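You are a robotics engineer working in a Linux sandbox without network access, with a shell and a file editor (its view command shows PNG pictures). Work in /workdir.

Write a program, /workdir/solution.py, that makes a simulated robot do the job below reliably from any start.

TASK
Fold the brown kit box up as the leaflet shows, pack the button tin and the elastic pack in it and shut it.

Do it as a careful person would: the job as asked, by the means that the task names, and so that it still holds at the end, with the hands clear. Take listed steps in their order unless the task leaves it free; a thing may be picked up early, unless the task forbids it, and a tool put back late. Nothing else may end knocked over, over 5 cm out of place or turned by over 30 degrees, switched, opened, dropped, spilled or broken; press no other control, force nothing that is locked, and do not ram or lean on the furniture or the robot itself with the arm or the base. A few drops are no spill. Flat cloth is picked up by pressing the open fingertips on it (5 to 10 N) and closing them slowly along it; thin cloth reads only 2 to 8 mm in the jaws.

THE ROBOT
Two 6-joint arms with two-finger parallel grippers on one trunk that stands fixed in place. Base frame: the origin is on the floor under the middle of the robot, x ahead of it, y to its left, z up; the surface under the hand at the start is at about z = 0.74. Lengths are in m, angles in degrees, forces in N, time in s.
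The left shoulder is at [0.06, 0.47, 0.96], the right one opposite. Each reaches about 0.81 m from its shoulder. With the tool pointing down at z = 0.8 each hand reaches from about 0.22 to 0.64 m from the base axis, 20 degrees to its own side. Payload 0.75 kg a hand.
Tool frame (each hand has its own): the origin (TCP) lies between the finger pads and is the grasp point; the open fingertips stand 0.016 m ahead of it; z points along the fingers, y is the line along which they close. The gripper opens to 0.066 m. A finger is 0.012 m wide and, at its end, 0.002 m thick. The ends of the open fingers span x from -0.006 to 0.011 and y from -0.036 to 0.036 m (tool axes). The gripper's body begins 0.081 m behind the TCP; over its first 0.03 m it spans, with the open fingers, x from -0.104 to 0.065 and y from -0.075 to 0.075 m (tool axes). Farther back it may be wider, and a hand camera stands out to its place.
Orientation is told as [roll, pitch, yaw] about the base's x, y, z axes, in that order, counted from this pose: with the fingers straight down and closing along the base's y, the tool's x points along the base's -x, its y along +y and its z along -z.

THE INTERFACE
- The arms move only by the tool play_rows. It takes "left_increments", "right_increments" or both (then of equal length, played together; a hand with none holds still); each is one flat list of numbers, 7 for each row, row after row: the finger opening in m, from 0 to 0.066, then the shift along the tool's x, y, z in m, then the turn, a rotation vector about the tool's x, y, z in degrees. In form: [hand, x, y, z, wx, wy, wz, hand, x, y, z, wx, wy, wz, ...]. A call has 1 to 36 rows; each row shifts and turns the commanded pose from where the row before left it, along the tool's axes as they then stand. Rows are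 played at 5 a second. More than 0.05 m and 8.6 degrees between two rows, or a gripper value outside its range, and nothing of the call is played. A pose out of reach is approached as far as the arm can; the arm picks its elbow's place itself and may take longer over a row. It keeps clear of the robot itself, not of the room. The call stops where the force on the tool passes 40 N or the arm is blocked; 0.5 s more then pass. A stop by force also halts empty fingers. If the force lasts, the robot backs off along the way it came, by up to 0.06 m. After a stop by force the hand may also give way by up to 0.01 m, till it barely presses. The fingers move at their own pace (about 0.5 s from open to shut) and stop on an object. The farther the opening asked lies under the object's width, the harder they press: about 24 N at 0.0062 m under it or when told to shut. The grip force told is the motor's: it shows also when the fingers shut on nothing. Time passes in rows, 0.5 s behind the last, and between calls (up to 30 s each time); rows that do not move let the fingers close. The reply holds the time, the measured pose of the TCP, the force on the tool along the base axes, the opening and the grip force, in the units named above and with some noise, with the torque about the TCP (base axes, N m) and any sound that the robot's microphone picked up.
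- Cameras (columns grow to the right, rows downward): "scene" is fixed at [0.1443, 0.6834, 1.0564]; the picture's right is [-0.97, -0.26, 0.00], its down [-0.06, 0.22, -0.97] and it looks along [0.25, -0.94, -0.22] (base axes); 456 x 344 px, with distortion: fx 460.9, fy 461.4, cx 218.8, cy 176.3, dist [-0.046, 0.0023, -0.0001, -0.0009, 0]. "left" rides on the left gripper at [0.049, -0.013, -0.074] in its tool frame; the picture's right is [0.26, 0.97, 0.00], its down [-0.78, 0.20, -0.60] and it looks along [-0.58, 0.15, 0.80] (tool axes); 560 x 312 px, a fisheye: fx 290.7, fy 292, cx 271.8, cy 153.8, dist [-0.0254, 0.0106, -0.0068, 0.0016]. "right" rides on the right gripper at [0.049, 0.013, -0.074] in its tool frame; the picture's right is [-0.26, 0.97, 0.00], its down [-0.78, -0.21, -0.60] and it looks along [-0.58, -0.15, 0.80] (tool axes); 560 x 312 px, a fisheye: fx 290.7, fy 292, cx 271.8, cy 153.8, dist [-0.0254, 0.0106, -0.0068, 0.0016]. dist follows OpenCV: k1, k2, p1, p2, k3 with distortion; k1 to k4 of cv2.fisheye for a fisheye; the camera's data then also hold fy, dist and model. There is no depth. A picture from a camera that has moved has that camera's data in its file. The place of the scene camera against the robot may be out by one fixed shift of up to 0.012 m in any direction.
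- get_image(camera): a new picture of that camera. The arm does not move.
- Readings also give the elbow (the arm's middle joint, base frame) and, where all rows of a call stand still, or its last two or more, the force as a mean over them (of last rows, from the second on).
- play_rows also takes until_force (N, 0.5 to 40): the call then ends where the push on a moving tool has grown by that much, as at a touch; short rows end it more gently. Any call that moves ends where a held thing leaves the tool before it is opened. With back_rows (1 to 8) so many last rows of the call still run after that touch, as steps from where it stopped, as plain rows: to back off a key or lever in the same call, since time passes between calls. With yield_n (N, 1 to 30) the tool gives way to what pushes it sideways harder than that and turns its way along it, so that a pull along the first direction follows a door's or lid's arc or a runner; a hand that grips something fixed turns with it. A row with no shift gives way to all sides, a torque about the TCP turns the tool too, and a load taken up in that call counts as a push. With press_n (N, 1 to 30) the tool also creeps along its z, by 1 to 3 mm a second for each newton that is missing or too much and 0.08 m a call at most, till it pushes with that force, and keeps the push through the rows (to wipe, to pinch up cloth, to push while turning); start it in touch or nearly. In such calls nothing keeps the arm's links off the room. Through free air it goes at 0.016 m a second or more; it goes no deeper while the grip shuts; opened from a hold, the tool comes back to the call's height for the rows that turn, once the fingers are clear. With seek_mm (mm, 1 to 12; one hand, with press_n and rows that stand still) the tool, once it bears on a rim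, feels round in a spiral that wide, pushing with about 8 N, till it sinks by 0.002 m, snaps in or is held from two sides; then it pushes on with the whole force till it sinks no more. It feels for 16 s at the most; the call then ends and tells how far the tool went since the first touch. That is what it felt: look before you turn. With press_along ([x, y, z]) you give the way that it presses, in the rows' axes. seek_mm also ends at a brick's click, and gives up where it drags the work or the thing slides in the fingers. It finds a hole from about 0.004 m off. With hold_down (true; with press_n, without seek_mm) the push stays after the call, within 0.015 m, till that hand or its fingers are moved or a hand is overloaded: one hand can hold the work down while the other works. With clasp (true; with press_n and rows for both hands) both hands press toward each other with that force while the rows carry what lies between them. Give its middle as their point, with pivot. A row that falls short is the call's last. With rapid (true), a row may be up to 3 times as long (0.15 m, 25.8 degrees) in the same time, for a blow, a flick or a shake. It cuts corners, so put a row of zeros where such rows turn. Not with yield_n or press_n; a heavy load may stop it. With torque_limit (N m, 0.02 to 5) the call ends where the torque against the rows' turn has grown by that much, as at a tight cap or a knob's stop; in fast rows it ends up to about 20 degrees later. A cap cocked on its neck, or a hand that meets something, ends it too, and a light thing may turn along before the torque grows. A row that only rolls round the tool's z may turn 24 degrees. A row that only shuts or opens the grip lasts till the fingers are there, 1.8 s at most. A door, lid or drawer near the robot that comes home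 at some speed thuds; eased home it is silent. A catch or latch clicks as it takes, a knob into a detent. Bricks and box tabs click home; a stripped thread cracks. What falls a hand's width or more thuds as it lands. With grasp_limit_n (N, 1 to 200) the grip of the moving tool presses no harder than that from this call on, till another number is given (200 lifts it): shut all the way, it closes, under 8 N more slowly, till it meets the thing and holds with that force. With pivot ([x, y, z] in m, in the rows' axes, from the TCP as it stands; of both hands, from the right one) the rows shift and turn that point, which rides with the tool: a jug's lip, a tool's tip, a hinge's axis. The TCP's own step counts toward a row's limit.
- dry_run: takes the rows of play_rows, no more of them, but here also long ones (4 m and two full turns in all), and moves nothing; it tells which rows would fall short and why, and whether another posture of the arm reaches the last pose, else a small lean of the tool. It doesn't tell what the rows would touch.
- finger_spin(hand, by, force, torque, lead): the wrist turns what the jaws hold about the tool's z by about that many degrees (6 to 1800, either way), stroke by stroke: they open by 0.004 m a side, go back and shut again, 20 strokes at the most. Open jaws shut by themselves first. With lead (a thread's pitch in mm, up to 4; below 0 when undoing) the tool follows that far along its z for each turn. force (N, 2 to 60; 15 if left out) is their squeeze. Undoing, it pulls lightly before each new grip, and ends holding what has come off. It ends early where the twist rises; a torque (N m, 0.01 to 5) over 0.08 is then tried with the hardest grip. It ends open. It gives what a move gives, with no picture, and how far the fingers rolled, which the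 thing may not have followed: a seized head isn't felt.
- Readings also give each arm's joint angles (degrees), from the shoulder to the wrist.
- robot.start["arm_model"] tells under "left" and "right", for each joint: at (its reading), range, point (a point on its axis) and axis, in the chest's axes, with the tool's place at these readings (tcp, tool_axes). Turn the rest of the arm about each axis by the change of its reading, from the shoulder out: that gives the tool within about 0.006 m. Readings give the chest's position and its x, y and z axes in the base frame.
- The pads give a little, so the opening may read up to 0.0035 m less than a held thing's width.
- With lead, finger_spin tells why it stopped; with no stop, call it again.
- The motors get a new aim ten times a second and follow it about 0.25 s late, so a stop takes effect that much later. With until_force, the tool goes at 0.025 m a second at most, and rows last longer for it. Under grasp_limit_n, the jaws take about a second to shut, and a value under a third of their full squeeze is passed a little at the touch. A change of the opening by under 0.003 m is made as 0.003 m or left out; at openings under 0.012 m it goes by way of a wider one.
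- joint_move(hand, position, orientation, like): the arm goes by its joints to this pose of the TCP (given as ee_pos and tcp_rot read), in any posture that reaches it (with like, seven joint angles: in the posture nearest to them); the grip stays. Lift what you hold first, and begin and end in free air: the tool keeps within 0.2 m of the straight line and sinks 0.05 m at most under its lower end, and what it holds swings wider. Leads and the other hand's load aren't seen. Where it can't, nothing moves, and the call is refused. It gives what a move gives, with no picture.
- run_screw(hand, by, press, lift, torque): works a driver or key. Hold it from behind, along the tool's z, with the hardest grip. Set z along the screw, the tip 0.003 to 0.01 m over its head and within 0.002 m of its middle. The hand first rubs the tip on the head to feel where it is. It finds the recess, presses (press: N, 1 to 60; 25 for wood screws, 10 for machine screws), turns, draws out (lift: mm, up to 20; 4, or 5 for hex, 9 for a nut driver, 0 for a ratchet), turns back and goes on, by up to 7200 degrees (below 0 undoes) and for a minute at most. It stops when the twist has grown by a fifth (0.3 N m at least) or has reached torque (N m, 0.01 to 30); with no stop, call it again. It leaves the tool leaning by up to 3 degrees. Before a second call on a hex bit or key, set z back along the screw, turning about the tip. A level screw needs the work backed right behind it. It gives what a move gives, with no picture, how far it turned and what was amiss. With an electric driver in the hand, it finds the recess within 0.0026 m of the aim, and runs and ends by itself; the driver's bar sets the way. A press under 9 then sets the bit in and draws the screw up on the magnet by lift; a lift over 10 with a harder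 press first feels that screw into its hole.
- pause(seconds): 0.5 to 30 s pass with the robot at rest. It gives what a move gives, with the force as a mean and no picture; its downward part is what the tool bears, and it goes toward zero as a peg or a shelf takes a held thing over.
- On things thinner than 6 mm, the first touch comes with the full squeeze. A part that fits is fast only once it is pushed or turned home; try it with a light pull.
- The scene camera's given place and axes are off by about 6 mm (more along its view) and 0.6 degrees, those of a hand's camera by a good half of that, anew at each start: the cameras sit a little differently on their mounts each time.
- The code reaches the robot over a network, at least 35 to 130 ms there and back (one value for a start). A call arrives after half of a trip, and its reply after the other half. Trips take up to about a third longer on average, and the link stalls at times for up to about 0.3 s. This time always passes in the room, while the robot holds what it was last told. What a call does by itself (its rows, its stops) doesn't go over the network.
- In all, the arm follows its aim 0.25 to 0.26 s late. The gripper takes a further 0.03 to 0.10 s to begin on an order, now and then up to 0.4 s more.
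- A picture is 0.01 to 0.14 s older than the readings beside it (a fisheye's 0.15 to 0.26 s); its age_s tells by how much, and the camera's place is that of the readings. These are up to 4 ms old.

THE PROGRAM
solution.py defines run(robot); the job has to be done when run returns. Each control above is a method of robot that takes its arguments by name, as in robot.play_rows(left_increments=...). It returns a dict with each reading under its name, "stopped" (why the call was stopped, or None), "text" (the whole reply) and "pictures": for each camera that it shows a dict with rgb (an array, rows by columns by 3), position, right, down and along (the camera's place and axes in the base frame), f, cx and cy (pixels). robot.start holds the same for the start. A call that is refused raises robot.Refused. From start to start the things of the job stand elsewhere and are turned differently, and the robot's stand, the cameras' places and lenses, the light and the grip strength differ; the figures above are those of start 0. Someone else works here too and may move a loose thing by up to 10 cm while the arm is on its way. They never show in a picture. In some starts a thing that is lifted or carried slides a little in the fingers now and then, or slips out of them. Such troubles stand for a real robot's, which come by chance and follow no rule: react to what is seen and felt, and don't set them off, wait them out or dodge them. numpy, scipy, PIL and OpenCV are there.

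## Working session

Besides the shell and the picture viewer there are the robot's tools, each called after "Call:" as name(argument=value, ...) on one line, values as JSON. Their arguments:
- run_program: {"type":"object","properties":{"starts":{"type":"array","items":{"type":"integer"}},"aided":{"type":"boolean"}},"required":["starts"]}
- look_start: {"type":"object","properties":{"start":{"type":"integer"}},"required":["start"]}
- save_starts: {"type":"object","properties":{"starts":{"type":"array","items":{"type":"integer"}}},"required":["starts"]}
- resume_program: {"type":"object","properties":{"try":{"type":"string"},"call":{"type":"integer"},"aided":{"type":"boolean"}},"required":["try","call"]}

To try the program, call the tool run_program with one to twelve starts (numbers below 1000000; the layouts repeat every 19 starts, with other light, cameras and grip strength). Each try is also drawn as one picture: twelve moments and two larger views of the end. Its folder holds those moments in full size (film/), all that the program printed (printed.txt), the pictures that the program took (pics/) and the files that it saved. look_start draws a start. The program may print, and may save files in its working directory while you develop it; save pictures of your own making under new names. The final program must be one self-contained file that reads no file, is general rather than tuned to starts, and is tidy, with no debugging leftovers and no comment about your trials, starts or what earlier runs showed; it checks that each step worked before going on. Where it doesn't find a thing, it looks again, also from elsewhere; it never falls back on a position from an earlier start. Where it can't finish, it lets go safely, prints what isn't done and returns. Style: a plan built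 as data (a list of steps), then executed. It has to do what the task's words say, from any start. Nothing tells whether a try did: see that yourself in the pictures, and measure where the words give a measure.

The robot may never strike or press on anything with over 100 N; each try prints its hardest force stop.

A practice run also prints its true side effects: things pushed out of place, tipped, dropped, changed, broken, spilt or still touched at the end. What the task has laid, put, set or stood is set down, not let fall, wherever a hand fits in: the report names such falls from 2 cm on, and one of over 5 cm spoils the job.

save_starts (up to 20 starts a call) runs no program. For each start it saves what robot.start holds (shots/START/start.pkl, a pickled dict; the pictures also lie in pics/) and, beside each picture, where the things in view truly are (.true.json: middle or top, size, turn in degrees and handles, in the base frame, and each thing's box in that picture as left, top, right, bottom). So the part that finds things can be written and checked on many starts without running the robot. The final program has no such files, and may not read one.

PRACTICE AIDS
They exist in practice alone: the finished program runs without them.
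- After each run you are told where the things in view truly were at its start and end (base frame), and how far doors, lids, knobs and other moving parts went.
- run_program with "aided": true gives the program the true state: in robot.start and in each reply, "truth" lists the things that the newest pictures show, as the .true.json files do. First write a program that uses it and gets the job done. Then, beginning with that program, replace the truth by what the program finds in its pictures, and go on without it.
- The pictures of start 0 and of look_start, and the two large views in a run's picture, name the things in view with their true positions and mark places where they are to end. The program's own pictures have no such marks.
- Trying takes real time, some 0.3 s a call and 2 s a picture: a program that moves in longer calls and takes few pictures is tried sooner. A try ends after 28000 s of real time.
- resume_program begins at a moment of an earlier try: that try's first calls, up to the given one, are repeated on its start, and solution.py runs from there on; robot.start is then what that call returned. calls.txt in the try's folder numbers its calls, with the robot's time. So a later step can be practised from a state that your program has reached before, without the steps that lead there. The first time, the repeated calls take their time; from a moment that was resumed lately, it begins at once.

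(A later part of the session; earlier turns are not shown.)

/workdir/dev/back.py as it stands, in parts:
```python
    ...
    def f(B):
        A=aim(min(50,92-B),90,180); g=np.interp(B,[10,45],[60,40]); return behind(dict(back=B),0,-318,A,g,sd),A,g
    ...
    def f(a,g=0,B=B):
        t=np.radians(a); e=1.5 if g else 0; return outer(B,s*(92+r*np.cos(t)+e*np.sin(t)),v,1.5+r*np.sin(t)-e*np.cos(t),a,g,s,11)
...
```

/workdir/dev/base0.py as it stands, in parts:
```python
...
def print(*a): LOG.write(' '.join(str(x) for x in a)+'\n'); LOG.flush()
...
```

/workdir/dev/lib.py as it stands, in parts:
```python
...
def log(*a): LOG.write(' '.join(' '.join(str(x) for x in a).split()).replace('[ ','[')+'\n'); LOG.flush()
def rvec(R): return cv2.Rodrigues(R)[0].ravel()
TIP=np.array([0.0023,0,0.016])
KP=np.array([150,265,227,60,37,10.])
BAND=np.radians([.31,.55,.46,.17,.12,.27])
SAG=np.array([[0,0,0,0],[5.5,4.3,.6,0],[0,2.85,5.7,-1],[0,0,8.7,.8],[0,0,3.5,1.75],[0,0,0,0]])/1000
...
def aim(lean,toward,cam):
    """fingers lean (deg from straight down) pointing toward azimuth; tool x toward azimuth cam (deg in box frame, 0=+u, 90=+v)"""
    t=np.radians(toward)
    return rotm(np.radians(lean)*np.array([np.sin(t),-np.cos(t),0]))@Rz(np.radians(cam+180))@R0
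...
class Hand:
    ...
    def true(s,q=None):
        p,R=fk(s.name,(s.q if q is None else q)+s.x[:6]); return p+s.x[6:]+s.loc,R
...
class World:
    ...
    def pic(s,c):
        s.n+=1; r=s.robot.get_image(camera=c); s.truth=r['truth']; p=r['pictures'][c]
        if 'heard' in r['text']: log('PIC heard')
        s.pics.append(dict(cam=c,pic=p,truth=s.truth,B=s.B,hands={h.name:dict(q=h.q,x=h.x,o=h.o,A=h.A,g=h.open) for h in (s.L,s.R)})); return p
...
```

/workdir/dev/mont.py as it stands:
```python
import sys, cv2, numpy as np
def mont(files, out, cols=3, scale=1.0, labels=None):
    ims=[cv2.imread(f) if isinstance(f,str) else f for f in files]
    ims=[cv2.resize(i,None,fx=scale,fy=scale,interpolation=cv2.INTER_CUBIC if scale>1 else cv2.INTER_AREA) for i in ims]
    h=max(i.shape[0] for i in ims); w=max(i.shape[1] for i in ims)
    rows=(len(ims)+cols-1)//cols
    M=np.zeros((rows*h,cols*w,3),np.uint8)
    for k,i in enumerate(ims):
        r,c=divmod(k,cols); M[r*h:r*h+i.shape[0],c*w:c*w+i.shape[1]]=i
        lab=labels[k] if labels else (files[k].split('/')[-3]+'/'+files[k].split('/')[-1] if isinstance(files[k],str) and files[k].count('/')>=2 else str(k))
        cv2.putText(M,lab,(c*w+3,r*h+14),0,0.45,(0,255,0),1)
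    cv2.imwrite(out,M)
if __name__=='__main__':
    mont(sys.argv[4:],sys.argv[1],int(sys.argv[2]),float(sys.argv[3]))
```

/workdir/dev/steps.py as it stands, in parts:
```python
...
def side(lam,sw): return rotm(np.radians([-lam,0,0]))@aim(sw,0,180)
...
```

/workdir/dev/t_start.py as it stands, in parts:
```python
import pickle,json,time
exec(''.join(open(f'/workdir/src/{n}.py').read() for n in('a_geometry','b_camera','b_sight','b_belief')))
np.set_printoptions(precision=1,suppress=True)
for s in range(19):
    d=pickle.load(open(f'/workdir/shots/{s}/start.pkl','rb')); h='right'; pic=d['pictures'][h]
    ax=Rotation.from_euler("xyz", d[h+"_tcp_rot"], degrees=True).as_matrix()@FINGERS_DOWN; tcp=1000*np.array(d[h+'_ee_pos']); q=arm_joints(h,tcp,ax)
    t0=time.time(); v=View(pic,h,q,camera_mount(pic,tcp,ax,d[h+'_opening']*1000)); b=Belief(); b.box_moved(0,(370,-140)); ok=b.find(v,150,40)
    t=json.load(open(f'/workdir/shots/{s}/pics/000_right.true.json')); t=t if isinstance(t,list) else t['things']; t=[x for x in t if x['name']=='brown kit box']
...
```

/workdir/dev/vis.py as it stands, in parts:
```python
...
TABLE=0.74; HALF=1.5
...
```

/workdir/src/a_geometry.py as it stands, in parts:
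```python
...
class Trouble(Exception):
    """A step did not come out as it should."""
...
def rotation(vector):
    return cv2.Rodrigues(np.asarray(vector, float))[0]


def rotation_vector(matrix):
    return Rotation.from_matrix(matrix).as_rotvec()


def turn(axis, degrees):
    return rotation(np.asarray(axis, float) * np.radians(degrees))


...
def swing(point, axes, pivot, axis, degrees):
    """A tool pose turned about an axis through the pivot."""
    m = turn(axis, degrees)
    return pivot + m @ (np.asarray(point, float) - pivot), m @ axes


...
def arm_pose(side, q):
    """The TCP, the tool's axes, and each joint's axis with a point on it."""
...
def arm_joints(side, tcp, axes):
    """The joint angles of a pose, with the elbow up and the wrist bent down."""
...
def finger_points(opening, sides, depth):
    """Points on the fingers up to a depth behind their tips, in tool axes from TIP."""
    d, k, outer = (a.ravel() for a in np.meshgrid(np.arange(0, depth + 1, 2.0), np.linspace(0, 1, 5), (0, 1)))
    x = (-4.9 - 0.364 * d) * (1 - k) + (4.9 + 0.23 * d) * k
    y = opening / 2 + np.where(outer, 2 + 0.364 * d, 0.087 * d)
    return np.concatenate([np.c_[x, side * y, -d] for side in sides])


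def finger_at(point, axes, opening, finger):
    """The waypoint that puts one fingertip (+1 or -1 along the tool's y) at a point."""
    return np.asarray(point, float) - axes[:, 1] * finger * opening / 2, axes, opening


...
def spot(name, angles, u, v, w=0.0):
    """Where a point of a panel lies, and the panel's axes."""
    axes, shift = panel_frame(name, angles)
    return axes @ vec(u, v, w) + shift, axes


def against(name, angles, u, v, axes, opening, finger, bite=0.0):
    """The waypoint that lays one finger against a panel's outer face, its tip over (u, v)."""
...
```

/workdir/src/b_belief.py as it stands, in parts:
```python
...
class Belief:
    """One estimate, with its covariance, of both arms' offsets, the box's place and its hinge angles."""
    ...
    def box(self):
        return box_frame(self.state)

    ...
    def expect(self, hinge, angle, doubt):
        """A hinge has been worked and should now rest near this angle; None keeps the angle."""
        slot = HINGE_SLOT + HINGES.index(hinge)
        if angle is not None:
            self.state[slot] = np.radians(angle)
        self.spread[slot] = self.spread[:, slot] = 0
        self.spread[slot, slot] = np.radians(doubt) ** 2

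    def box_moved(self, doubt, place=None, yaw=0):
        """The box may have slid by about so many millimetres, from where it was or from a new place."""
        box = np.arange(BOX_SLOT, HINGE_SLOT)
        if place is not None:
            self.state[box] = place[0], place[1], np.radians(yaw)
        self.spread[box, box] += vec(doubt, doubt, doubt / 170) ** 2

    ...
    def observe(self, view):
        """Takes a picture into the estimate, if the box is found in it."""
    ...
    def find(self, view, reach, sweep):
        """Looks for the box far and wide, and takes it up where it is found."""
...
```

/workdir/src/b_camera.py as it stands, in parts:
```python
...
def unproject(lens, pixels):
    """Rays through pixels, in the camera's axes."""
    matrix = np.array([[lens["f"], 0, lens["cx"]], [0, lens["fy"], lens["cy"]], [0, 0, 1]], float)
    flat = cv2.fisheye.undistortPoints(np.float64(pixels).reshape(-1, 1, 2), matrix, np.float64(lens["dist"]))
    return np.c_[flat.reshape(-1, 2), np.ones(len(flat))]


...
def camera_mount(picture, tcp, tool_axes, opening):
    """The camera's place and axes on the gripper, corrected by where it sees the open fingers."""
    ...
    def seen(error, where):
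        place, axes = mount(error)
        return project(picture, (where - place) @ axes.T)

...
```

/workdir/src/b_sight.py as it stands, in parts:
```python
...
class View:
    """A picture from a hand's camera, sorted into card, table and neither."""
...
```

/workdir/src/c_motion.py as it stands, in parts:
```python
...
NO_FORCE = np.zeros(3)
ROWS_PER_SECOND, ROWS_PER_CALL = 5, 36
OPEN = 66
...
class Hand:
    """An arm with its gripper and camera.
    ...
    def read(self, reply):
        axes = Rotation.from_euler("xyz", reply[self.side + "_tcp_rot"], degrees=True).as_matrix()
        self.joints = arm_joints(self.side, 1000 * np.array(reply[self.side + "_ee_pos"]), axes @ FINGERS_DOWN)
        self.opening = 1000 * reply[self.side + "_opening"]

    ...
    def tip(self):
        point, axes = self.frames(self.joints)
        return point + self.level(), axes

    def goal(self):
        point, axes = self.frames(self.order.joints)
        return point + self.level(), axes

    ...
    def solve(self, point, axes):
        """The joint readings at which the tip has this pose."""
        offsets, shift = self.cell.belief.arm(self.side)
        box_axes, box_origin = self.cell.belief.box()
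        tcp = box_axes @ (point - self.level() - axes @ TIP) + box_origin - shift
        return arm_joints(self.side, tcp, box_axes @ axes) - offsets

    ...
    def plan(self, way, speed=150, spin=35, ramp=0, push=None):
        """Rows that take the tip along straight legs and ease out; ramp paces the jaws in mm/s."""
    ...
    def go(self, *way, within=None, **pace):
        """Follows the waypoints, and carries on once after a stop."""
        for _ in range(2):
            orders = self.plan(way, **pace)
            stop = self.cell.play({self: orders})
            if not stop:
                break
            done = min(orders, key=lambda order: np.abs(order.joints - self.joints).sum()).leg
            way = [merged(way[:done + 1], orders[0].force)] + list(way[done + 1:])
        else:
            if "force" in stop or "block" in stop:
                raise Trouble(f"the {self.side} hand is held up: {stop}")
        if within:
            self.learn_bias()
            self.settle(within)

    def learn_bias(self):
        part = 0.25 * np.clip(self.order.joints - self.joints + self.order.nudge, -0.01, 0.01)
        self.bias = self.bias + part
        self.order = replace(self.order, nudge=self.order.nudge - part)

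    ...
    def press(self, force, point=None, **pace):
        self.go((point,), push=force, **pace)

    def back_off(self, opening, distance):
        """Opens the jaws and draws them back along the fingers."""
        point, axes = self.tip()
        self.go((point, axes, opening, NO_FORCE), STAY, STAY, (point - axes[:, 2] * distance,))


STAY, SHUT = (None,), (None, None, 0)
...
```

```bash
cd /workdir; cat > src/d_cell.py <<'E'


# ------------------------------------------------------------------------------ both hands

class Cell:
    """The robot with its two hands, and what it believes about the box."""

    def __init__(self, robot):
        self.robot, self.belief = robot, Belief()
        self.left, self.right = self.hands = [Hand(self, side, robot.start) for side in ("left", "right")]
        self.holding = None
        self.clicks = 0
        for hand in self.hands:
            picture = robot.start["pictures"].get(hand.side) or self.picture(hand)
            hand.mount = camera_mount(picture, *arm_pose(hand.side, hand.joints)[:2], hand.opening)

    def take(self, reply):
        for hand in self.hands:
            hand.read(reply)
        self.clicks += sum(line.count("click") for line in reply["text"].splitlines() if line.startswith("heard"))
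        return reply

    def play(self, moves):
        """Plays each hand's orders; tells why the robot stopped, if it did."""
        rows = max(map(len, moves.values()))
        moves = {hand: orders + orders[-1:] * (rows - len(orders)) for hand, orders in moves.items()}
        for first in range(0, rows, ROWS_PER_CALL):
            batch = {hand: orders[first:first + ROWS_PER_CALL] for hand, orders in moves.items()}
            increments = {hand.side + "_increments": sum(map(increment, [hand.order] + orders, orders), [])
                          for hand, orders in batch.items()}
            if rows > 2 and "short" in self.robot.dry_run(**increments)["text"]:
                raise Trouble("a move would fall short")
            stop = self.take(self.robot.play_rows(**increments))["stopped"]
            for hand, orders in batch.items():
                hand.order = hand.reached(orders) if stop else orders[-1]
            if stop:
                self.resume(moves)
                return stop
        return None

    def resume(self, moving):
        """A stop also ends the push of the hand that stood still: it presses again."""
        for hand in self.hands:
            force = hand.order.force
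            hand.resume(hand.order.opening)
            if hand not in moving and force.any():
                self.play({hand: hand.plan([STAY], push=0.9 * force)})

    def together(self, left_way, right_way):
        if self.play({self.left: self.left.plan(left_way), self.right: self.right.plan(right_way)}):
            raise Trouble("the hands were stopped on their way")
        for hand in self.hands:
            hand.learn_bias()

    def wait(self, seconds):
        self.take(self.robot.pause(seconds=seconds))

    def picture(self, hand):
        return self.take(self.robot.get_image(camera=hand.side))["pictures"][hand.side]

    def view(self, hand):
        picture = self.picture(hand)
        return View(picture, hand.side, hand.joints, hand.mount)

    def from_base(self, point, axes):
        """A pose of the base frame in the box frame."""
        box_axes, origin = self.belief.box()
        return box_axes.T @ (np.asarray(point, float) - origin), box_axes.T @ axes

    def angle(self, hinge):
        return self.belief.angles()[hinge]

    def look(self, hand, *lookouts):
        """Finds the box again, from the first of the lookouts from which it can be made out."""
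        for lookout in lookouts:
            hand.go(lookout, speed=200, spin=60, within=9)
            view = self.view(hand)
            if self.belief.observe(view) or self.belief.find(view, 130, 40):
                return
        raise Trouble("the box is not to be made out")
E
python3 - <<'E'
p='/workdir/src/c_motion.py'; s=open(p).read()
s=s.replace("""            done = min(orders, key=lambda order: np.abs(order.joints - self.joints).sum()).leg
""","""            done = self.reached(orders).leg
""")
s=s.replace("""    def learn_bias(self):""","""    def reached(self, orders):
        return min(reversed(orders), key=lambda order: np.abs(order.joints - self.joints).sum())

    def learn_bias(self):""")
open(p,'w').write(s)
E
cat > src/e_sides.py <<'E'


# ------------------------------------------------------------------------------ looking and holding

def require(condition, complaint):
    if not condition:
        raise Trouble(complaint)


def rise(hand, height):
    """Straight up to this height, unless the hand is higher."""
    point = hand.goal()[0]
    if point[2] < height:
        hand.go(((point[0], point[1], height),))


def look_from_back(cell, height=170, distance=230):
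    rise(cell.right, height / 2)
    cell.look(cell.right, ((0, -distance, height), aim(0, 0, -90), OPEN),
              ((-40, 20 - distance, height + 50), aim(0, 0, -115), OPEN))


def look_from_front(cell):
    rise(cell.left, 85)
    cell.look(cell.left, ((0, 210, 170), aim(0, 0, 90), OPEN), ((-40, 190, 220), aim(0, 0, 115), OPEN))


def look_past_holder(cell):
    (look_from_front if cell.holding is hold_by_right else look_from_back)(cell)


def press_floor(hand, u, v, axes, force):
    hand.go((vec(u, v, 53) - 40 * axes[:, 2], axes, 0), ((u, v, 15),))
    hand.press(-force * Z, (u, v, CARD), speed=30)
    hand.touch = hand.joints
    hand.go(((u, v, 2),))


def hold_by_left(cell):
    press_floor(cell.left, 0, 55, aim(40, -75, 90), 22)


def hold_by_right(cell, u=0, v=-50):
    press_floor(cell.right, u, v, aim(40, 85, 180), 15)


def hold(cell, way, *where):
    """Has the box held in this way, if it is not held so yet."""
    if cell.holding is not way:
        release(cell)
        way(cell, *where)
        cell.holding = way
        cell.belief.box_moved(2)


def release(cell):
    if cell.holding is None:
        return
    hand = cell.right if cell.holding is hold_by_right else cell.left
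    hand.press(NO_FORCE)
    point = hand.goal()[0]
    if cell.holding is hold_by_wall:
        hand.go((None, None, 30), STAY, STAY)
    hand.go((point + 15 * Z,), (point + (0, 50 * (cell.holding is hold_by_left), 80),))
    cell.holding = None


def carry(cell, hand, x, y):
    """Takes the box, which the hand grips, to a place on the table and sets it square to the robot."""
    point, axes = hand.tip()
    origin, square = cell.from_base((x, y, TABLE), np.eye(3))
    twist = rotation_vector(square)
    way = [(k * origin + rotation(k * twist) @ point + 4 * Z, rotation(k * twist) @ axes) for k in (0, 0.5, 1)]
    hand.go(*way, (origin + square @ point,), speed=70, spin=20)
    cell.belief.box_moved(5, (x, y))


def survey(cell):
    """Finds the blank, and learns from it how far the arms' readings are off."""
    left, right, belief = cell.left, cell.right, cell.belief
    belief.box_moved(0, (360, -150))
    for y in (-200, -100, -300):
        right.go((*cell.from_base((330, y, TABLE + 230), FINGERS_DOWN), OPEN))
        if belief.find(cell.view(right), 160, 45):
            break
    else:
        raise Trouble("the blank is not in sight")
    y = belief.box()[1][1]

    def above(x, beside, height, axes):
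        return (*cell.from_base((x, y + beside, TABLE + height), axes), OPEN)

    left.go(above(320, 340, 200, FINGERS_DOWN))
    cell.look(right, above(340, -40, 130, aim(20, 120, -90)))
    cell.look(right, above(310, -40, 130, aim(25, 0, -130)))
    cell.together([above(330, 60, 150, aim(25, -90, 180))], [above(320, -260, 170, aim(0, 0, -120))])
    cell.look(left, STAY)
    cell.look(left, above(340, 20, 130, aim(30, -70, 90)))
    look_from_front(cell)


# ------------------------------------------------------------------------------ the sides and their ears

def pinch_ear(cell, s):
    """Grips a flat back ear by its edges, one fingertip sliding into the slit beside it."""
    hand, place = cell.right, vec(118.5 * s, -105, 0)

    def axes(lean):
        return aim(lean, 90 + 90 * s, -90)

    def closing(openings, rows):
        return [(None, None, opening) for opening in openings for _ in range(rows)]

    hand.touch = None
    hand.go((place + 80 * Z, axes(2.5), 62))
    hand.go((place + 10 * Z,), speed=100, within=2.5)
    hand.press(-12 * Z, place + 2 * Z, speed=30)
    hand.go(*closing((58.9, 55.8, 52.7, 49.6, 46.5), 2), (None, axes(1.5)), (None, axes(0.3)), STAY,
            *closing((43.4, 40.3), 3), *closing((37.2, 0), 2))
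    cell.belief.box_moved(3)
    require(40 < hand.opening < 45, "the ear is not between the fingers")
    hand.go(hand.tip(), push=NO_FORCE)


def tilt_side(cell, s):
    """Turns the pinched ear about the side's crease, far enough for a finger to get under the side."""
    hand = cell.right
    point, axes = hand.tip()
    pivot = point + (-25.2 * s, 0, 2.5)
    way = [swing(point, axes, pivot, -s * Y, angle) for angle in range(5, 51, 5)]
    cell.belief.expect(end("side", s), 21, 8)
    cell.belief.expect(end("back ear", s), 0, 4)
    cell.belief.box_moved(4)
    hand.go(*way, spin=30)
    point, axes = way[-1]
    hand.go((None, None, 46), STAY, (point - 20 * axes[:, 2] + 12 * Z,))


def lift_side(cell, s, place=None):
    release(cell)
    look_from_back(cell)
    if cell.angle(end("side", s)) < 12:
        pinch_ear(cell, s)
        if place:
            carry(cell, cell.right, *place)
        tilt_side(cell, s)
        hold(cell, hold_by_left)
        look_from_back(cell)
    require(cell.angle(end("side", s)) >= 12, "the side still lies flat")


def fold_side(cell, s):
    """Pushes the side well past upright and keeps it there, so that it springs back to upright."""
    hand, name, axes = cell.right, end("side", s), aim(30, 90, -90)
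    finger = np.sign(axes[0, 1]) * s

    def pushing(angle, effort=1.0):
        edge, frame = spot(name, {name: angle}, s * 145.5, -20)
        force = frame[:, 2] * effort * (6 + 0.3 * max(0, angle - 132))
        if angle > 90:
            point = spot(name, {name: angle}, s * 134, -20)[0] - 1.5 * (angle > 105) * frame[:, 2]
            return (*finger_at(point, axes, 46, finger), force)
        point = finger_at(edge - 12 * Z, axes, 46, finger)[0]
        inmost = (s * (point + finger_points(46, [finger], 12) @ axes.T)[:, 0]).min()
        return point + X * (edge[0] - s * inmost), axes, 46, force * (1, 1, 0.5)

    hold(cell, hold_by_left)
    rest = float(np.clip(cell.angle(name), 20, 70))
    outside = pushing(rest)[0] + (9 * s, 0, 2)
    hand.go((outside + 70 * Z, axes, 46), (outside,))
    cell.belief.expect(name, 92, 8)
    cell.belief.box_moved(3)
    for ear in ("front ear", "back ear"):
        cell.belief.expect(end(ear, s), -10, 8)
    hand.go(pushing(rest, 0), *[pushing(a) for a in (30, 40, 50, 60, 75, 90, 105, 120, 130, 140, 150) if a > rest],
            speed=60)
    cell.wait(10)
    hand.go(pushing(135, 0.6), pushing(120, 0.4), pushing(105, 0.2), pushing(91, 0), pushing(70, 0),
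            (pushing(70)[0] + 35 * Z,), speed=100)
    look_from_back(cell)
    require(cell.angle(name) > 84, "the side does not stand")


def grip_side(cell, s, v):
    hand, name = cell.right, end("side", s)
    point = spot(name, cell.belief.angles(), 127 * s, v, CARD / 2)[0]
    axes = turn(s * Y, min(90 - cell.angle(name), 10) / 2) @ aim(0, 90, -90)
    hand.go((point - 50 * axes[:, 2], axes, 34), (point,), *[STAY] * 4, SHUT, STAY, STAY)
    require(hand.opening > 0.5, "the side is not between the fingers")


def shift_box(cell, x, y):
    release(cell)
    grip_side(cell, FAR, -50)
    carry(cell, cell.right, x, y)
    cell.right.back_off(30, 50)
    look_from_back(cell)
    require(np.linalg.norm(cell.belief.box()[1][:2] - (x, y)) < 15, "the box has not come along")


def fold_ear(cell, s, ear):
    """Sweeps an ear round with the pad of an open finger, low down, and keeps it there a while."""
    name, e = end(ear, s), 1 if ear == "front ear" else -1
    hand = cell.left if e > 0 else cell.right
    axes = aim(42, -82 if s > 0 else -100, 90) if e > 0 else aim(45, 90, -90)
    finger, least, most, dwell = np.sign(axes[0, 1]) * s, *((80, 146, 2) if e > 0 else (86, 157, 4))
    hold(cell, hold_by_right if e > 0 else hold_by_left)
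    look_past_holder(cell)
    angles = cell.belief.angles()

    def pushing(angle):
        v = e * (83.2 + (45 if angle < 60 else 40))
        return against(name, {**angles, name: angle}, 109 * s, v, axes, 56, finger, bite=2)

    cell.belief.expect(name, 88, 10)
    cell.belief.expect(end("side", s), None, 4)
    cell.belief.box_moved(2)
    if angles[name] < 45:
        u = 104 + 56 * np.sin(np.radians(10 - min(angles[name], -10)))
        outside = finger_at((s * u, e * 116, 12), axes, 56, finger)[0]
        hand.go((outside + (0, 20 * e, 60), axes, 56))
        hand.go((outside + (0, 15 * e, 15),), (outside,), speed=100)
        hand.go(finger_at((110 * s, 119 * e, 12), axes, 56, finger), *map(pushing, (0, 15, 30, 45)), speed=70)
    else:
        most, dwell = most + 5, dwell + 3
        hand.go((pushing(50)[0] + (0, 10 * e, 70), axes, 56), pushing(50))
    hand.go(*map(pushing, (60, 75, 90, 105, 120, 135, 146, most)), speed=70)
    cell.wait(dwell)
    hand.go(*map(pushing, (130, 105, 85, 68)), (pushing(68)[0] + (0, 10 * e, 60),), speed=100)
    look_past_holder(cell)
    require(cell.angle(name) >= least, "the ear has sprung back")
E
```

```text
(no output)
```

```bash
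cd /workdir; python3 - <<'E'
p='/workdir/src/d_cell.py'; s=open(p).read()
s=s.replace("""        for lookout in lookouts:
""","""        if self.just_looked is hand and lookouts[1:]:
            return
        for lookout in lookouts:
""").replace("""find(view, 130, 40):
""","""find(view, 130, 40):
                self.just_looked = hand
""").replace("self.holding = None\n","self.holding = self.just_looked = None\n").replace("""        rows = max(map(len, moves.values()))
""","""        self.just_looked = None
        rows = max(map(len, moves.values()))
""")
open(p,'w').write(s)
E
cat > src/f_front.py <<'E'


# ------------------------------------------------------------------------------ the front wall

WALL_MIDDLE = 83.2                               # v of the finished front wall's middle


def astride(lean, sway):
    """Tool axes with the jaws closing across the front wall."""
    return turn(-X, lean) @ aim(sway, 0, 180)


def round_front(u, radius, angle):
    """A point at this distance from the front wall's crease, and this far up from flat."""
    return vec(u, 86.6 + radius * np.cos(np.radians(angle)), CARD / 2 + radius * np.sin(np.radians(angle)))


def expect_front(cell, front, top, inner, doubt):
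    for name, angle in (("front", front), ("top", top), ("inner", inner)):
        cell.belief.expect(name, angle, doubt)


def crease_top(cell, x, y):
    """Breaks the crease at the top of the front wall, which is stiffer than those on both sides of it.

    The right hand lifts the box so that the left can grip the wall's end; the left then turns it up
    against the table while it draws the box to (x, y).
    """
    left, right, u = cell.left, cell.right, -45

    def fork(v, w, opening):
        return finger_at((u, v, w), astride(48, 0), opening, 1)

    look_from_front(cell)
    left.go(finger_at((u, 215, 70), astride(45, 0), 30, 1))
    release(cell)
    grip_side(cell, NEAR, 45)
    grip = right.tip()[0]
    cell.belief.box_moved(4)
    right.go((grip + (5, 0, 45),), speed=60)
    left.go(fork(205, 12, 44), fork(165, 11, 44), speed=80)
    right.go((grip + 20 * Z,), speed=60)
    left.go(fork(150, 10, 40), fork(143, 11, 26), fork(137, 12, 13), *[fork(133, 13, 0)] * 3, speed=40)
    right.back_off(30, 50)
    require(1 < left.opening < 4.5, "the front wall's end is not between the fingers")
    right.go(((0, -230, 170), aim(0, 0, -90), OPEN))
    shift = cell.from_base((x, y, TABLE), np.eye(3))[0]

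    def drawing(k):
        return vec(u, 133, 5) + k * shift, astride(48 - 58 * k, 18 * k)

    left.go(drawing(0), push=-4 * Z)
    left.go(*map(drawing, (0.15, 0.3, 0.45, 0.6, 0.8, 1)), speed=40, spin=25)
    cell.belief.box_moved(10, (x, y), np.degrees(rotation_vector(cell.belief.box()[0])[2]))
    expect_front(cell, 0, 58, 5, 10)
    cell.wait(2)
    look_from_back(cell)
    hold(cell, hold_by_right, -20, -20)


def raise_front(cell):
    """Lifts the front wall by its gripped end, and lets go of it."""
    left = cell.left
    point, axes = left.tip()
    left.go((point, axes), push=NO_FORCE)

    def lifted(angle):
        return round_front(point[0], 48, angle), astride(-5, 18)

    expect_front(cell, 30, 46, 2, 8)
    left.go(*map(lifted, (10, 20, 30, 40, 50, 58)), speed=50)
    cell.wait(1)
    left.go(lifted(45), (*lifted(35), 30), (lifted(35)[0] + (0, 15, 65),))
    look_from_front(cell)
    require(cell.angle("front") > 12 and cell.angle("top") > 25, "the front wall is not creased")


def roll_front(cell):
    """Stands the front wall up and rolls its end over the ears, one finger before it and one behind."""
    left, u = cell.left, -20

    def behind(radius, angle, lean, opening):
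        return finger_at(round_front(u, radius, angle), astride(lean, 15 - max(0, lean - 10)), opening, -1)

    def rolling(front, top, inner, lean, force, opening=None, bite=1):
        axes, angles = astride(lean, 15 - max(0, lean - 10) / 2), dict(front=front, top=top, inner=inner)
        edge, frame = spot("inner", angles, u, 187.5)
        point = edge - 9 * frame[:, 1] - frame[:, 2] * (2 * max(0, frame[2, 1]) - bite)
        if opening is None:
            outside, wall = spot("front", angles, u, 100, -5)
            opening = (outside - point) @ wall[:, 2] / (axes[:, 1] @ wall[:, 2])
        return (*finger_at(point, axes, opening, -1), force * frame[:, 2])

    hold(cell, hold_by_right, -20, -20)
    expect_front(cell, 70, 70, 60, 20)
    left.go(behind(115, 45, 35, 20), behind(75, 17, 35, 20), behind(56, 17, 35, 20), speed=100)
    left.go(*[behind(47, a, 35 - 0.16 * a, 20 + 0.25 * a) for a in (25, 40, 55, 70, 84)], speed=60)
    cell.wait(2)
    left.go(behind(47, 65, 22, 40), behind(50, 50, 22, 45), behind(70, 47, 22, 45), speed=100)
    left.go(rolling(42, 46, 2, 24, 0, 58, bite=-4), rolling(52, 52, 3, 26, 1, 58), rolling(61, 60, 4, 28, 2, 58),
            rolling(70, 70, 6, 30, 4, 58), speed=60)
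    left.go(rolling(73, 82, 8, 26, 5, 58), rolling(73, 94, 14, 24, 8, 58), speed=60)
    cell.wait(2)
    left.go(rolling(76, 86, 8, 24, 5, 58), rolling(82, 80, 6, 24, 5, 58), rolling(88, 78, 6, 24, 5, 58), speed=60)
    for stage in ((89, 88, 12, 22, 7), (89, 90, 30, 17, 7), (89, 90, 50, 10, 4)):
        left.go(rolling(*stage), speed=60)
    left.go((*wall_pinch(26, 20), NO_FORCE))
    pinch_wall(cell)


def wall_pinch(opening, height):
    return finger_at((-20, 88, height), astride(0, 15), opening, 1)


def pinch_wall(cell):
    """Squeezes the foot of the rolled wall and drags it down, so that its tabs stand over their slots."""
    left = cell.left
    left.go(wall_pinch(34, 17))
    left.go(wall_pinch(34, 12), wall_pinch(30, 7), push=-6 * Z)
    for opening in (24, 18, 13):
        left.go(wall_pinch(opening, 6), STAY)
    left.go((*wall_pinch(9, 6)[:2], 0), STAY, STAY)
    require(6.5 < left.opening < 11, "the front wall is not rolled over")
    foot, axes = left.tip()
    left.go((foot, axes, 14, NO_FORCE), STAY, STAY)
    left.go((foot + 16 * Z,), speed=40)
    left.go(SHUT, STAY, STAY, STAY)
    for force in (10, 20, 28):
        left.press(-force * Z, foot + 13 * Z)
    left.go((foot + 6 * Z,), speed=20)
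    foot, axes = left.tip()
    left.go((foot, axes, 22, NO_FORCE), STAY, STAY)
    left.go((foot + 75 * Z,), speed=60)
    expect_front(cell, 90, 76, 102, 3)


def latch_front(cell):
    """Presses on the wall's top till both tabs have clicked home."""
    left = cell.left
    hold(cell, hold_by_right, -20, -20)
    for u in (-20, 45, -55):
        if cell.clicks >= 2:
            break
        left.go(((u, 80, 75), aim(8, 0, 90), 0), ((u, 80, 62),), within=1.5)
        for force in (10, 20, 28):
            left.press(-force * Z, (u, 80, 51), speed=40)
        left.press(NO_FORCE, (u, 80, 62))
    if cell.clicks < 2:
        left.go((wall_pinch(34, 85)), wall_pinch(34, 20))
        pinch_wall(cell)
    require(cell.clicks >= 2, "the tabs have not clicked home")
    expect_front(cell, 90, 90, 90, 0)
    for s in (FAR, NEAR):
        cell.belief.expect(end("side", s), 90, 1)
        cell.belief.expect(end("front ear", s), 90, 0)
    cell.belief.box_moved(3)
    look_from_front(cell)


WALL_GRIP = vec(-10, WALL_MIDDLE, 12)


def hold_by_wall(cell):
    left = cell.left
    left.go((WALL_GRIP + 73 * Z, astride(0, 15), 32))
    left.go((WALL_GRIP,), STAY, STAY, SHUT, STAY, STAY, speed=80)
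    require(6.5 < left.opening < 11, "the front wall is not between the fingers")
    left.press(-22 * Z)
E
cat > src/g_lid.py <<'E'


# ------------------------------------------------------------------------------ the lid

def look_at_lid(cell):
    cell.look(cell.right, ((0, -330, 250), aim(0, 0, -90), OPEN), ((-30, -300, 290), aim(0, 0, -110), OPEN))


def lid_slope(cell):
    """The back wall's angle at which a straight lid would have its end where this lid has it."""
    point = spot("lid", cell.belief.angles(), 0, -290, CARD / 2)[0]
    return np.degrees(np.arctan2(point[2] - CARD / 2, -86.6 - point[1]))


def raise_back(cell):
    """Tips the box so that the right hand can fork the lid's end, and lifts the back wall by it."""
    left, right = cell.left, cell.right
    hold(cell, hold_by_wall)
    look_from_back(cell)
    axes = aim(50, 90, 180)
    finger = -np.sign(axes[1, 1])
    under = finger_at((0, -320, 8), axes, 60, finger)[0]
    right.go((under - 130 * axes[:, 2], axes, 60))
    left.press(NO_FORCE)
    grip = left.goal()

    def tipped(angle):
        return swing(*grip, vec(0, 88, 0), -X, angle)

    def lifting(angle):
        opening = np.interp(angle, (10, 45), (60, 40))
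        return against("lid", dict(back=angle), 0, -318, aim(min(50, 92 - angle), 90, 180), opening, finger)

    left.go(tipped(5), tipped(10), spin=15)
    right.go((under,), speed=90)
    left.go(tipped(5), tipped(0), spin=20)
    left.press(-22 * Z)
    cell.belief.box_moved(3)
    cell.belief.expect("back", 30, 12)
    cell.belief.expect("lid", 2, 4)
    right.go(*map(lifting, (8, 16, 24)), speed=70)
    right.go(*map(lifting, range(32, 89, 8)), speed=100)
    cell.wait(1)


def along_lid(back, u, v, w, roll, opening, s, slant):
    """The waypoint with the jaws along the lid, the outer fingertip at (u, v, w) of it, rolled like a wing."""
    point, frame = spot("lid", dict(back=back), u, v, w)
    rolled = frame @ turn(-s * Y, roll)
    axes = rolled @ turn(s * Z, slant) @ aim(90, 90, 90 - 90 * s)
    return finger_at(point, axes, opening, -np.sign(rolled[:, 2] @ axes[:, 1]))


def fold_wing(cell, s, from_fork=False):
    """Grips a wing from the lid's end and rolls it well past square."""
    right, name = cell.right, end("wing", s)

    def on_wing(back, roll, opening=0):
        cos, sin, face = np.cos(np.radians(roll)), np.sin(np.radians(roll)), CARD / 2 if opening else 0
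        return along_lid(back, s * (92 + 32 * cos + face * sin), -267, CARD / 2 + 32 * sin - face * cos,
                         roll, opening, s, 11)

    if from_fork:
        first, back, rest = 86, 60, 0
        right.go(along_lid(first, 45 * s, -280, 0, 0, 55, s, 0), along_lid(first, 85 * s, -268, 0, 0, 40, s, 4),
                 on_wing(first, 0, 22), speed=100, ramp=60)
        right.go(on_wing(first, 0, 10), on_wing(first, 0), STAY, STAY, ramp=60)
    else:
        hold(cell, hold_by_wall)
        look_at_lid(cell)
        first = back = lid_slope(cell)
        rest = max(0, cell.angle(name))
        point, axes, _ = on_wing(first, rest)
        right.go((point - 95 * axes[:, 2], axes, 64))
        right.go((point,), STAY, SHUT, STAY, STAY, speed=100)
    require(1 < right.opening < 4.5, "the wing is not between the fingers")
    cell.belief.expect(name, 86, 10)
    cell.belief.expect("back", 32, 8)
    cell.belief.expect("lid", 2, 4)
    cell.belief.expect("flap", -5, 8)
    cell.belief.box_moved(2)
    rolls = [roll for roll in (15, 30, 45, 60, 75, 90, 105) if roll > rest]
    if rolls:
        right.go(*[on_wing(np.interp(roll, (45, 105), (first, back)), roll) for roll in rolls], spin=45)
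    right.go(*[on_wing(back, roll) for roll in (113, 120, 128, 135, 143, 152)], spin=25)
    cell.wait(12)
    point, axes, _ = on_wing(back, 92)
    right.go(on_wing(back, 130), on_wing(back, 110), (point, axes), (None, None, 24), STAY,
             (point - 35 * axes[:, 2],), (point - 95 * axes[:, 2],), spin=50, speed=100)
    look_at_lid(cell)
    require(cell.angle(name) > 76, "the wing has sprung back")


def fold_flap(cell):
    """Grips the lid's flap and creases it, lowering the lid to make room for the hand."""
    right = cell.right

    def on_flap(back, angle, opening=0):
        point, frame = spot("flap", dict(back=back, flap=angle), -18, -312, CARD / 2)
        return point, frame @ aim(90, 90, 180), opening

    hold(cell, hold_by_wall)
    look_at_lid(cell)
    first, rest = lid_slope(cell), cell.angle("flap")
    point, axes, _ = on_flap(first, rest)
    right.go((point - 55 * axes[:, 2], axes, 64))
    right.go((point,), STAY, SHUT, STAY, STAY, speed=100)
    require(1 < right.opening < 4.5, "the flap is not between the fingers")
    cell.belief.expect("flap", 85, 10)
    cell.belief.expect("back", 16, 8)
    cell.belief.expect("lid", 2, 4)
    cell.belief.box_moved(2)
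    right.go(*[on_flap(first + (4 - first) * k / 8, rest + (143 - rest) * k / 9) for k in range(1, 9)], spin=40)
    right.go(on_flap(4, 143))
    cell.wait(15)
    point, axes, _ = on_flap(24, 86, 26)
    right.go(on_flap(8, 120), on_flap(16, 100), on_flap(24, 86), (None, None, 26), STAY,
             (point - 60 * axes[:, 2],), spin=45, speed=100)
    look_at_lid(cell)
    require(cell.angle("flap") > 72, "the flap has sprung back")


def shut_lid(cell):
    """The right hand swings the lid over; the flap slides into the box down a finger of the left."""
    left, right = cell.left, cell.right

    def on_lid(back, lid, distance, lean, opening=0):
        axes = aim(lean, 90, 180)
        point = spot("lid", dict(back=back, lid=lid), 0, -135.4 - distance)[0]
        return finger_at(point, axes, opening, -np.sign(axes[1, 1]))

    def shoehorn(w, lean, opening, v=89.5):
        return finger_at((-10, v, w), astride(lean, 15 - lean / 2), opening, 1)

    hold(cell, hold_by_wall)
    look_at_lid(cell)
    slope = lid_slope(cell)
    point, axes, _ = on_lid(slope - 6, 0, 138, 66, 64)
    right.go((point - 70 * axes[:, 2] + 60 * Z, axes, 64))
    right.go((point - 60 * axes[:, 2],), (point,), speed=100)
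    right.go(*[on_lid(back, 0, 138, 66, 64) for back in np.linspace(slope + 4, 90, 8)], speed=100)
    right.go(on_lid(90, 12, 135, 72, 64), on_lid(90, 26, 130, 76, 64), on_lid(90, 26, 100, 74, 30),
             on_lid(90, 26, 72, 66), speed=70, ramp=50)
    left.go(left.tip(), push=NO_FORCE)
    cell.holding = None
    left.go(shoehorn(14, 0, 12), shoehorn(15, 0, 20), shoehorn(21, 20, 22), ramp=40, speed=60)
    left.go(shoehorn(30, 40, 24), speed=60, within=2.5)
    right.go(on_lid(90, 36, 72, 55), on_lid(90, 46, 72, 48), on_lid(90, 54, 72, 42), speed=50)
    for lid, distance in ((62, 80), (68, 90), (73, 100), (77, 105), (81, 110), (85, 110)):
        right.go(on_lid(90, lid, distance, 42 - 0.4 * (lid - 54)), speed=50)
    left.go(shoehorn(42, 40, 24, 100), shoehorn(75, 40, 24, 125), shoehorn(110, 35, 20, 180), speed=80)
    right.go(on_lid(90, 90, 110, 30), speed=20, push=-8 * Z)
    right.go((on_lid(90, 74, 110, 30)[0], None, None, NO_FORCE), speed=40)
    cell.belief.expect("back", 90, 2)
    cell.belief.expect("lid", 90, 6)
    for name in ("flap", end("wing", FAR), end("wing", NEAR)):
        cell.belief.expect(name, 90, 0)
    cell.belief.box_moved(8)
    look_from_front(cell)
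    require(cell.angle("lid") > 85, "the lid is not down")
E
```

```text
(no output)
```

```bash
cd /workdir; cat > src/h_pack.py <<'E'


# ------------------------------------------------------------------------------ the things to pack

@dataclass(frozen=True)
class Thing:
    name: str
    size: tuple
    channel: int                                 # the colour in which it stands out
    place: tuple                                 # (u, v) in the box


TIN = Thing("button tin", (66, 44, 20), 0, (38, 12))
PACK = Thing("elastic pack", (70, 46, 20), 2, (-38, 12))
SUPPORT = TABLE + 4                              # table, tray and the box's floor all lie about this high
PACKING_LEAN = 25


def coloured_patches(view, thing):
    """Convex hulls, in pixels, of the patches that have the thing's colour."""
    red, green, blue = np.moveaxis(np.log(view.rgb), 2, 0)
    if thing.channel == 0:
        mask = (red - green > 0.62 + view.table_tint / 2) & (red - green > 2 * (green - blue))
    else:
        mask = blue - red > 0.5 - view.table_tint
    mask = np.uint8(mask & (view.rgb.max(2) > 0.25 * view.level))
    mask = cv2.morphologyEx(mask, cv2.MORPH_CLOSE, np.ones((7, 7)))
    hulls = map(cv2.convexHull, cv2.findContours(mask, cv2.RETR_EXTERNAL, cv2.CHAIN_APPROX_NONE)[0])
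    return [hull for hull in hulls if cv2.contourArea(hull) > 150]


def find_thing(cell, view, thing):
    """The thing's (x, y, yaw) in the base frame, by laying its shape on a patch of its colour; or None."""
    camera = view.camera(cell.belief.state)
    corners = np.array([(x, y, z) for x in (-0.5, 0, 0.5) for y in (-0.5, 0, 0.5) for z in (0, 1)]) * thing.size
    best = (0.72, None)
    for hull in coloured_patches(view, thing):
        patch = cv2.fillConvexPoly(np.zeros(view.hidden.shape, np.uint8), hull, 1) * (view.hidden == 0)

        def overlap(pose):
            pixels = view.pixels(camera, corners @ turn(Z, pose[2]).T + (pose[0], pose[1], SUPPORT))
            shape = cv2.fillConvexPoly(np.zeros_like(patch), cv2.convexHull(np.int32(16 * pixels)), 1, shift=4)
            both = np.count_nonzero(shape & patch)
            unseen = np.count_nonzero(shape * view.hidden)
            return both / (np.count_nonzero(shape | patch) - 0.8 * unseen + 1)

        rays = unproject(view.lens, hull) @ camera[1]
        if rays[:, 2].max() > -0.2:
            continue
        ground = camera[0] + rays * (SUPPORT + 0.7 * thing.size[2] - camera[0][2]) / rays[:, 2:]
        middle, sides, _ = cv2.minAreaRect(np.float32(ground[:, :2]))
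        if not 35 < max(sides) < 120:
            continue
        pose = max((vec(*middle, yaw) for yaw in range(0, 180, 15)), key=overlap)
        for stride in (4, 4, 2, 2, 1, 1, 0.5):
            for axis in np.eye(3):
                pose = max((pose + k * stride * axis for k in (0, -1, 1)), key=overlap)
        best = max(best, (overlap(pose), tuple(pose)), key=lambda candidate: candidate[0])
    return best[1]


def seek_thing(cell, thing):
    """Looks over the table, from one lookout after the other, till the thing is seen."""
    left = cell.left
    rise(left, 110)
    for x, y, lean in ((320, 200, 0), (320, 330, 0), (320, 20, 10), (430, 200, 0), (270, 150, 0)):
        left.go((*cell.from_base((x, y, TABLE + 220), aim(lean, -90, 180)), OPEN), speed=200, spin=60, within=9)
        pose = find_thing(cell, cell.view(left), thing)
        if pose:
            return pose
    raise Trouble(f"the {thing.name} is not in sight")


def grips(cell, pose):
    """Tool axes to take a thing across its width and to set it down, those that suit the arm first."""
    left, choices = cell.left, []
    for toward in (pose[2], pose[2] + 180):
        for camera in (180, 0):
            point, take = cell.from_base((*pose[:2], SUPPORT), aim(PACKING_LEAN, toward, toward + camera))
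            put = aim(PACKING_LEAN, -90, camera - 90)
            joints = np.degrees([left.solve(point + height * Z, take) for height in (0, 90)])
            margin = min(joints[:, 4].min() - 10, 160 - np.abs(joints[:, 5]).max(), 130 - np.abs(joints[:, 3]).max())
            choices.append((min(margin, 25) + camera / 36, take, put))
    return max(choices, key=lambda choice: choice[0])[1:]


def in_box(cell, pose):
    u, v, _ = cell.from_base((*pose[:2], TABLE), np.eye(3))[0]
    return abs(u) < 75 and -66 < v < 58


def hover_over(cell, thing, pose):
    """Brings the open hand over the thing and looks again, till it lies where it was last seen."""
    left = cell.left
    for _ in range(5):
        take, put = grips(cell, pose)
        point = cell.from_base((*pose[:2], TABLE), np.eye(3))[0]
        left.go((point + 10 * Z - 85 * take[:, 2] + 20 * take[:, 0], take, OPEN), spin=60, within=4)
        before, pose = pose, find_thing(cell, cell.view(left), thing) or seek_thing(cell, thing)
        twist = (pose[2] - before[2] + 90) % 180 - 90
        if np.hypot(pose[0] - before[0], pose[1] - before[1]) < 12 and abs(twist) < 12 and left.goal()[0][2] < 150:
            return cell.from_base((*pose[:2], TABLE), np.eye(3))[0], turn(Z, twist) @ take, put
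    raise Trouble(f"the {thing.name} does not stay where it is seen")


def holds(hand, thing):
    return thing.size[1] - 12 < hand.opening < thing.size[1] + 8


def bring_box_near(cell, x, y):
    hold(cell, hold_by_wall)
    cell.left.press(NO_FORCE)
    carry(cell, cell.left, x, y)
    release(cell)
    look_at_lid(cell)


def pack(cell, thing):
    """Takes a thing across its width, sets it down on the box's floor and sees that it lies there."""
    left, place = cell.left, vec(*thing.place, 0)
    release(cell)
    pose = seek_thing(cell, thing)
    if not in_box(cell, pose):
        point, take, put = hover_over(cell, thing, pose)
        left.go((point + 6 * Z - 35 * take[:, 2], take), within=3)
        left.go((point + 6 * Z,), STAY, SHUT, STAY, STAY, STAY, speed=60)
        require(holds(left, thing), f"the {thing.name} is not between the fingers")
        for way in ([(point + 45 * Z,)], [((place[0], 170, 75), put)], [(place + 75 * Z,)]):
            left.go(*way, speed=120, spin=50)
            require(holds(left, thing), f"the {thing.name} has slipped from the fingers")
        left.go((place + 20 * Z,), speed=80, within=4)
        left.press(-3 * Z, place + 3 * Z, speed=30)
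        left.go((None, None, 60, NO_FORCE), STAY, STAY, (place + 75 * Z,))
        left.go((place + (0, 45, 110), aim(PACKING_LEAN, -90, 90), OPEN), spin=60)
        pose = find_thing(cell, cell.view(left), thing)
    require(pose and in_box(cell, pose), f"the {thing.name} does not lie in the box")
E
cat > src/i_plan.py <<'E'


# ------------------------------------------------------------------------------ the job

@dataclass(frozen=True)
class Step:
    title: str
    action: object
    arguments: tuple = ()
    tries: int = 3


PLAN = [
    Step("find the blank", survey),
    Step("lift the far side", lift_side, (FAR, (345, -190)), 5),
    Step("fold the far side up", fold_side, (FAR,)),
    Step("make room at the near side", shift_box, (380, -185)),
    Step("lift the near side", lift_side, (NEAR,), 5),
    Step("fold the near side up", fold_side, (NEAR,)),
    Step("fold the near back ear in", fold_ear, (NEAR, "back ear")),
    Step("fold the far back ear in", fold_ear, (FAR, "back ear")),
    Step("fold the far front ear in", fold_ear, (FAR, "front ear")),
    Step("fold the near front ear in", fold_ear, (NEAR, "front ear")),
    Step("crease the top of the front wall", crease_top, (350, -140)),
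    Step("raise the front wall", raise_front, (), 1),
    Step("roll the front wall over the ears", roll_front),
    Step("click the tabs home", latch_front),
    Step("raise the back wall", raise_back),
    Step("fold the near wing in", fold_wing, (NEAR, True)),
    Step("fold the far wing in", fold_wing, (FAR,)),
    Step("fold the flap in", fold_flap),
    Step("draw the box within the left hand's reach", bring_box_near, (340, -112)),
    Step("pack the button tin", pack, (TIN,), 5),
    Step("pack the elastic pack", pack, (PACK,), 5),
    Step("shut the lid", shut_lid),
]


def clear_hands(cell):
    """Lets go of everything and takes both hands up and away from the box."""
    for hand, v in ((cell.right, -260), (cell.left, 230)):
        hand.go(hand.tip(), push=NO_FORCE)
        hand.back_off(min(OPEN, hand.opening + 14), 35)
        rise(hand, 120)
        hand.go(((0, v, 200), aim(0, 0, np.sign(v) * 90)))
    cell.holding = None


def carry_out(cell, step):
    """Tries a step till it has worked; tells what was amiss if it has not."""
    for _ in range(step.tries):
        try:
            step.action(cell, *step.arguments)
            return None
        except Trouble as trouble:
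            complaint = str(trouble)
            print(f"{step.title}: {complaint}")
            clear_hands(cell)
    return complaint


def run(robot):
    cell = Cell(robot)
    for number, step in enumerate(PLAN):
        if carry_out(cell, step):
            print("Not done: " + "; ".join(rest.title for rest in PLAN[number:]))
            return
    clear_hands(cell)
    print("The box is folded, packed and shut.")
E
cat > dev/t_items.py <<'E'
import pickle,json,time,glob,types
exec(''.join(open(f).read() for f in sorted(glob.glob('/workdir/src/*.py'),key=lambda f:f.replace('b_belief','b_z'))))
np.set_printoptions(precision=1,suppress=True)
for s in range(19):
    d=pickle.load(open(f'/workdir/shots/{s}/start.pkl','rb')); h='left'; pic=d['pictures'][h]
    ax=Rotation.from_euler("xyz", d[h+"_tcp_rot"], degrees=True).as_matrix()@FINGERS_DOWN; tcp=1000*np.array(d[h+'_ee_pos']); q=arm_joints(h,tcp,ax)
    t0=time.time(); v=View(pic,h,q,camera_mount(pic,tcp,ax,d[h+'_opening']*1000)); c=types.SimpleNamespace(belief=Belief())
    t=json.load(open(f'/workdir/shots/{s}/pics/000_left.true.json')); t=t if isinstance(t,list) else t['things']; t={x['name']:x for x in t}; o=[]
    for th in (TIN,PACK):
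        p=find_thing(c,v,th); T=t.get(th.name)
        o.append('%s %s'%(th.name[:3],'unseen' if T is None and p is None else 'MISS %s'%T['box'] if p is None else 'GHOST' if T is None else np.r_[np.array(p[:2])-1000*np.array(T['centre'][:2]),(p[2]-T['yaw']+90)%180-90]))
    print(s,*o,round(time.time()-t0,1))
E
git -C /workdir status >/dev/null 2>&1; mv src/b_belief.py src/b_sight2.py; python3 dev/t_items.py
```

```text
0 but MISS [245, -34, 318, 23] ela MISS [209, 24, 282, 90] 0.1
1 but MISS [299, -33, 368, 36] ela MISS [344, 13, 416, 84] 0.1
2 but MISS [263, 70, 321, 112] ela MISS [271, -2, 343, 54] 0.1
3 but MISS [263, 87, 307, 138] ela MISS [322, 69, 362, 126] 0.1
4 but MISS [320, 107, 354, 150] ela MISS [263, 101, 301, 151] 0.1
5 but MISS [170, 26, 214, 85] ela MISS [236, 32, 289, 98] 0.1
6 but MISS [233, 39, 282, 97] ela MISS [306, 27, 350, 89] 0.1
7 but MISS [320, 61, 371, 116] ela MISS [261, 33, 322, 97] 0.1
8 but MISS [318, 34, 371, 91] ela MISS [255, 10, 314, 76] 0.1
9 but MISS [293, 109, 340, 143] ela MISS [292, 50, 355, 94] 0.1
10 but MISS [294, 34, 350, 84] ela MISS [326, -17, 390, 45] 0.1
11 but [-5.3 -3.8  2. ] ela MISS [313, 50, 386, 123] 0.1
12 but MISS [270, 77, 324, 117] ela MISS [283, 14, 349, 67] 0.1
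13 but MISS [304, 45, 365, 89] ela MISS [314, -28, 391, 32] 0.1
14 but MISS [309, -3, 376, 67] ela MISS [239, -42, 316, 33] 0.1
15 but MISS [299, 50, 346, 103] ela MISS [343, 68, 396, 121] 0.1
16 but MISS [274, 80, 320, 133] ela MISS [211, 55, 265, 117] 0.1
17 but [ -9.5 -22.   -4.5] ela MISS [299, 12, 362, 90] 0.1
18 but MISS [269, 7, 335, 78] ela [ 3.6 -8.   1. ] 0.1
```

```bash
cd /workdir; cat > dev/t_i2.py <<'E'
import pickle,json,time,glob,types
exec(''.join(open(f).read() for f in sorted(glob.glob('/workdir/src/*.py'))))
from mont import mont
ims=[]
for s in (2,3,5,6,9,11):
    d=pickle.load(open(f'/workdir/shots/{s}/start.pkl','rb')); h='left'; pic=d['pictures'][h]
    v=View(pic,h,None,None); im=pic['rgb'][...,::-1].copy()
    for th in (TIN,PACK): cv2.drawContours(im,coloured_patches(v,th),-1,(0,255,0),1)
    im[v.hidden>0]//=2; im[v.hidden>0,1]+=40
    r,g,b=np.moveaxis(np.log(v.rgb),2,0)
    ims+=[im[:170,150:430]]+[cv2.applyColorMap(np.uint8(np.clip(x[:170,150:430]*200,0,255)),cv2.COLORMAP_JET) for x in (r-g,b-r+v.table_tint)]
mont(ims,'/workdir/v/a.png',6,0.9)
E
cd dev; python3 t_i2.py
```

```text
(no output)
```

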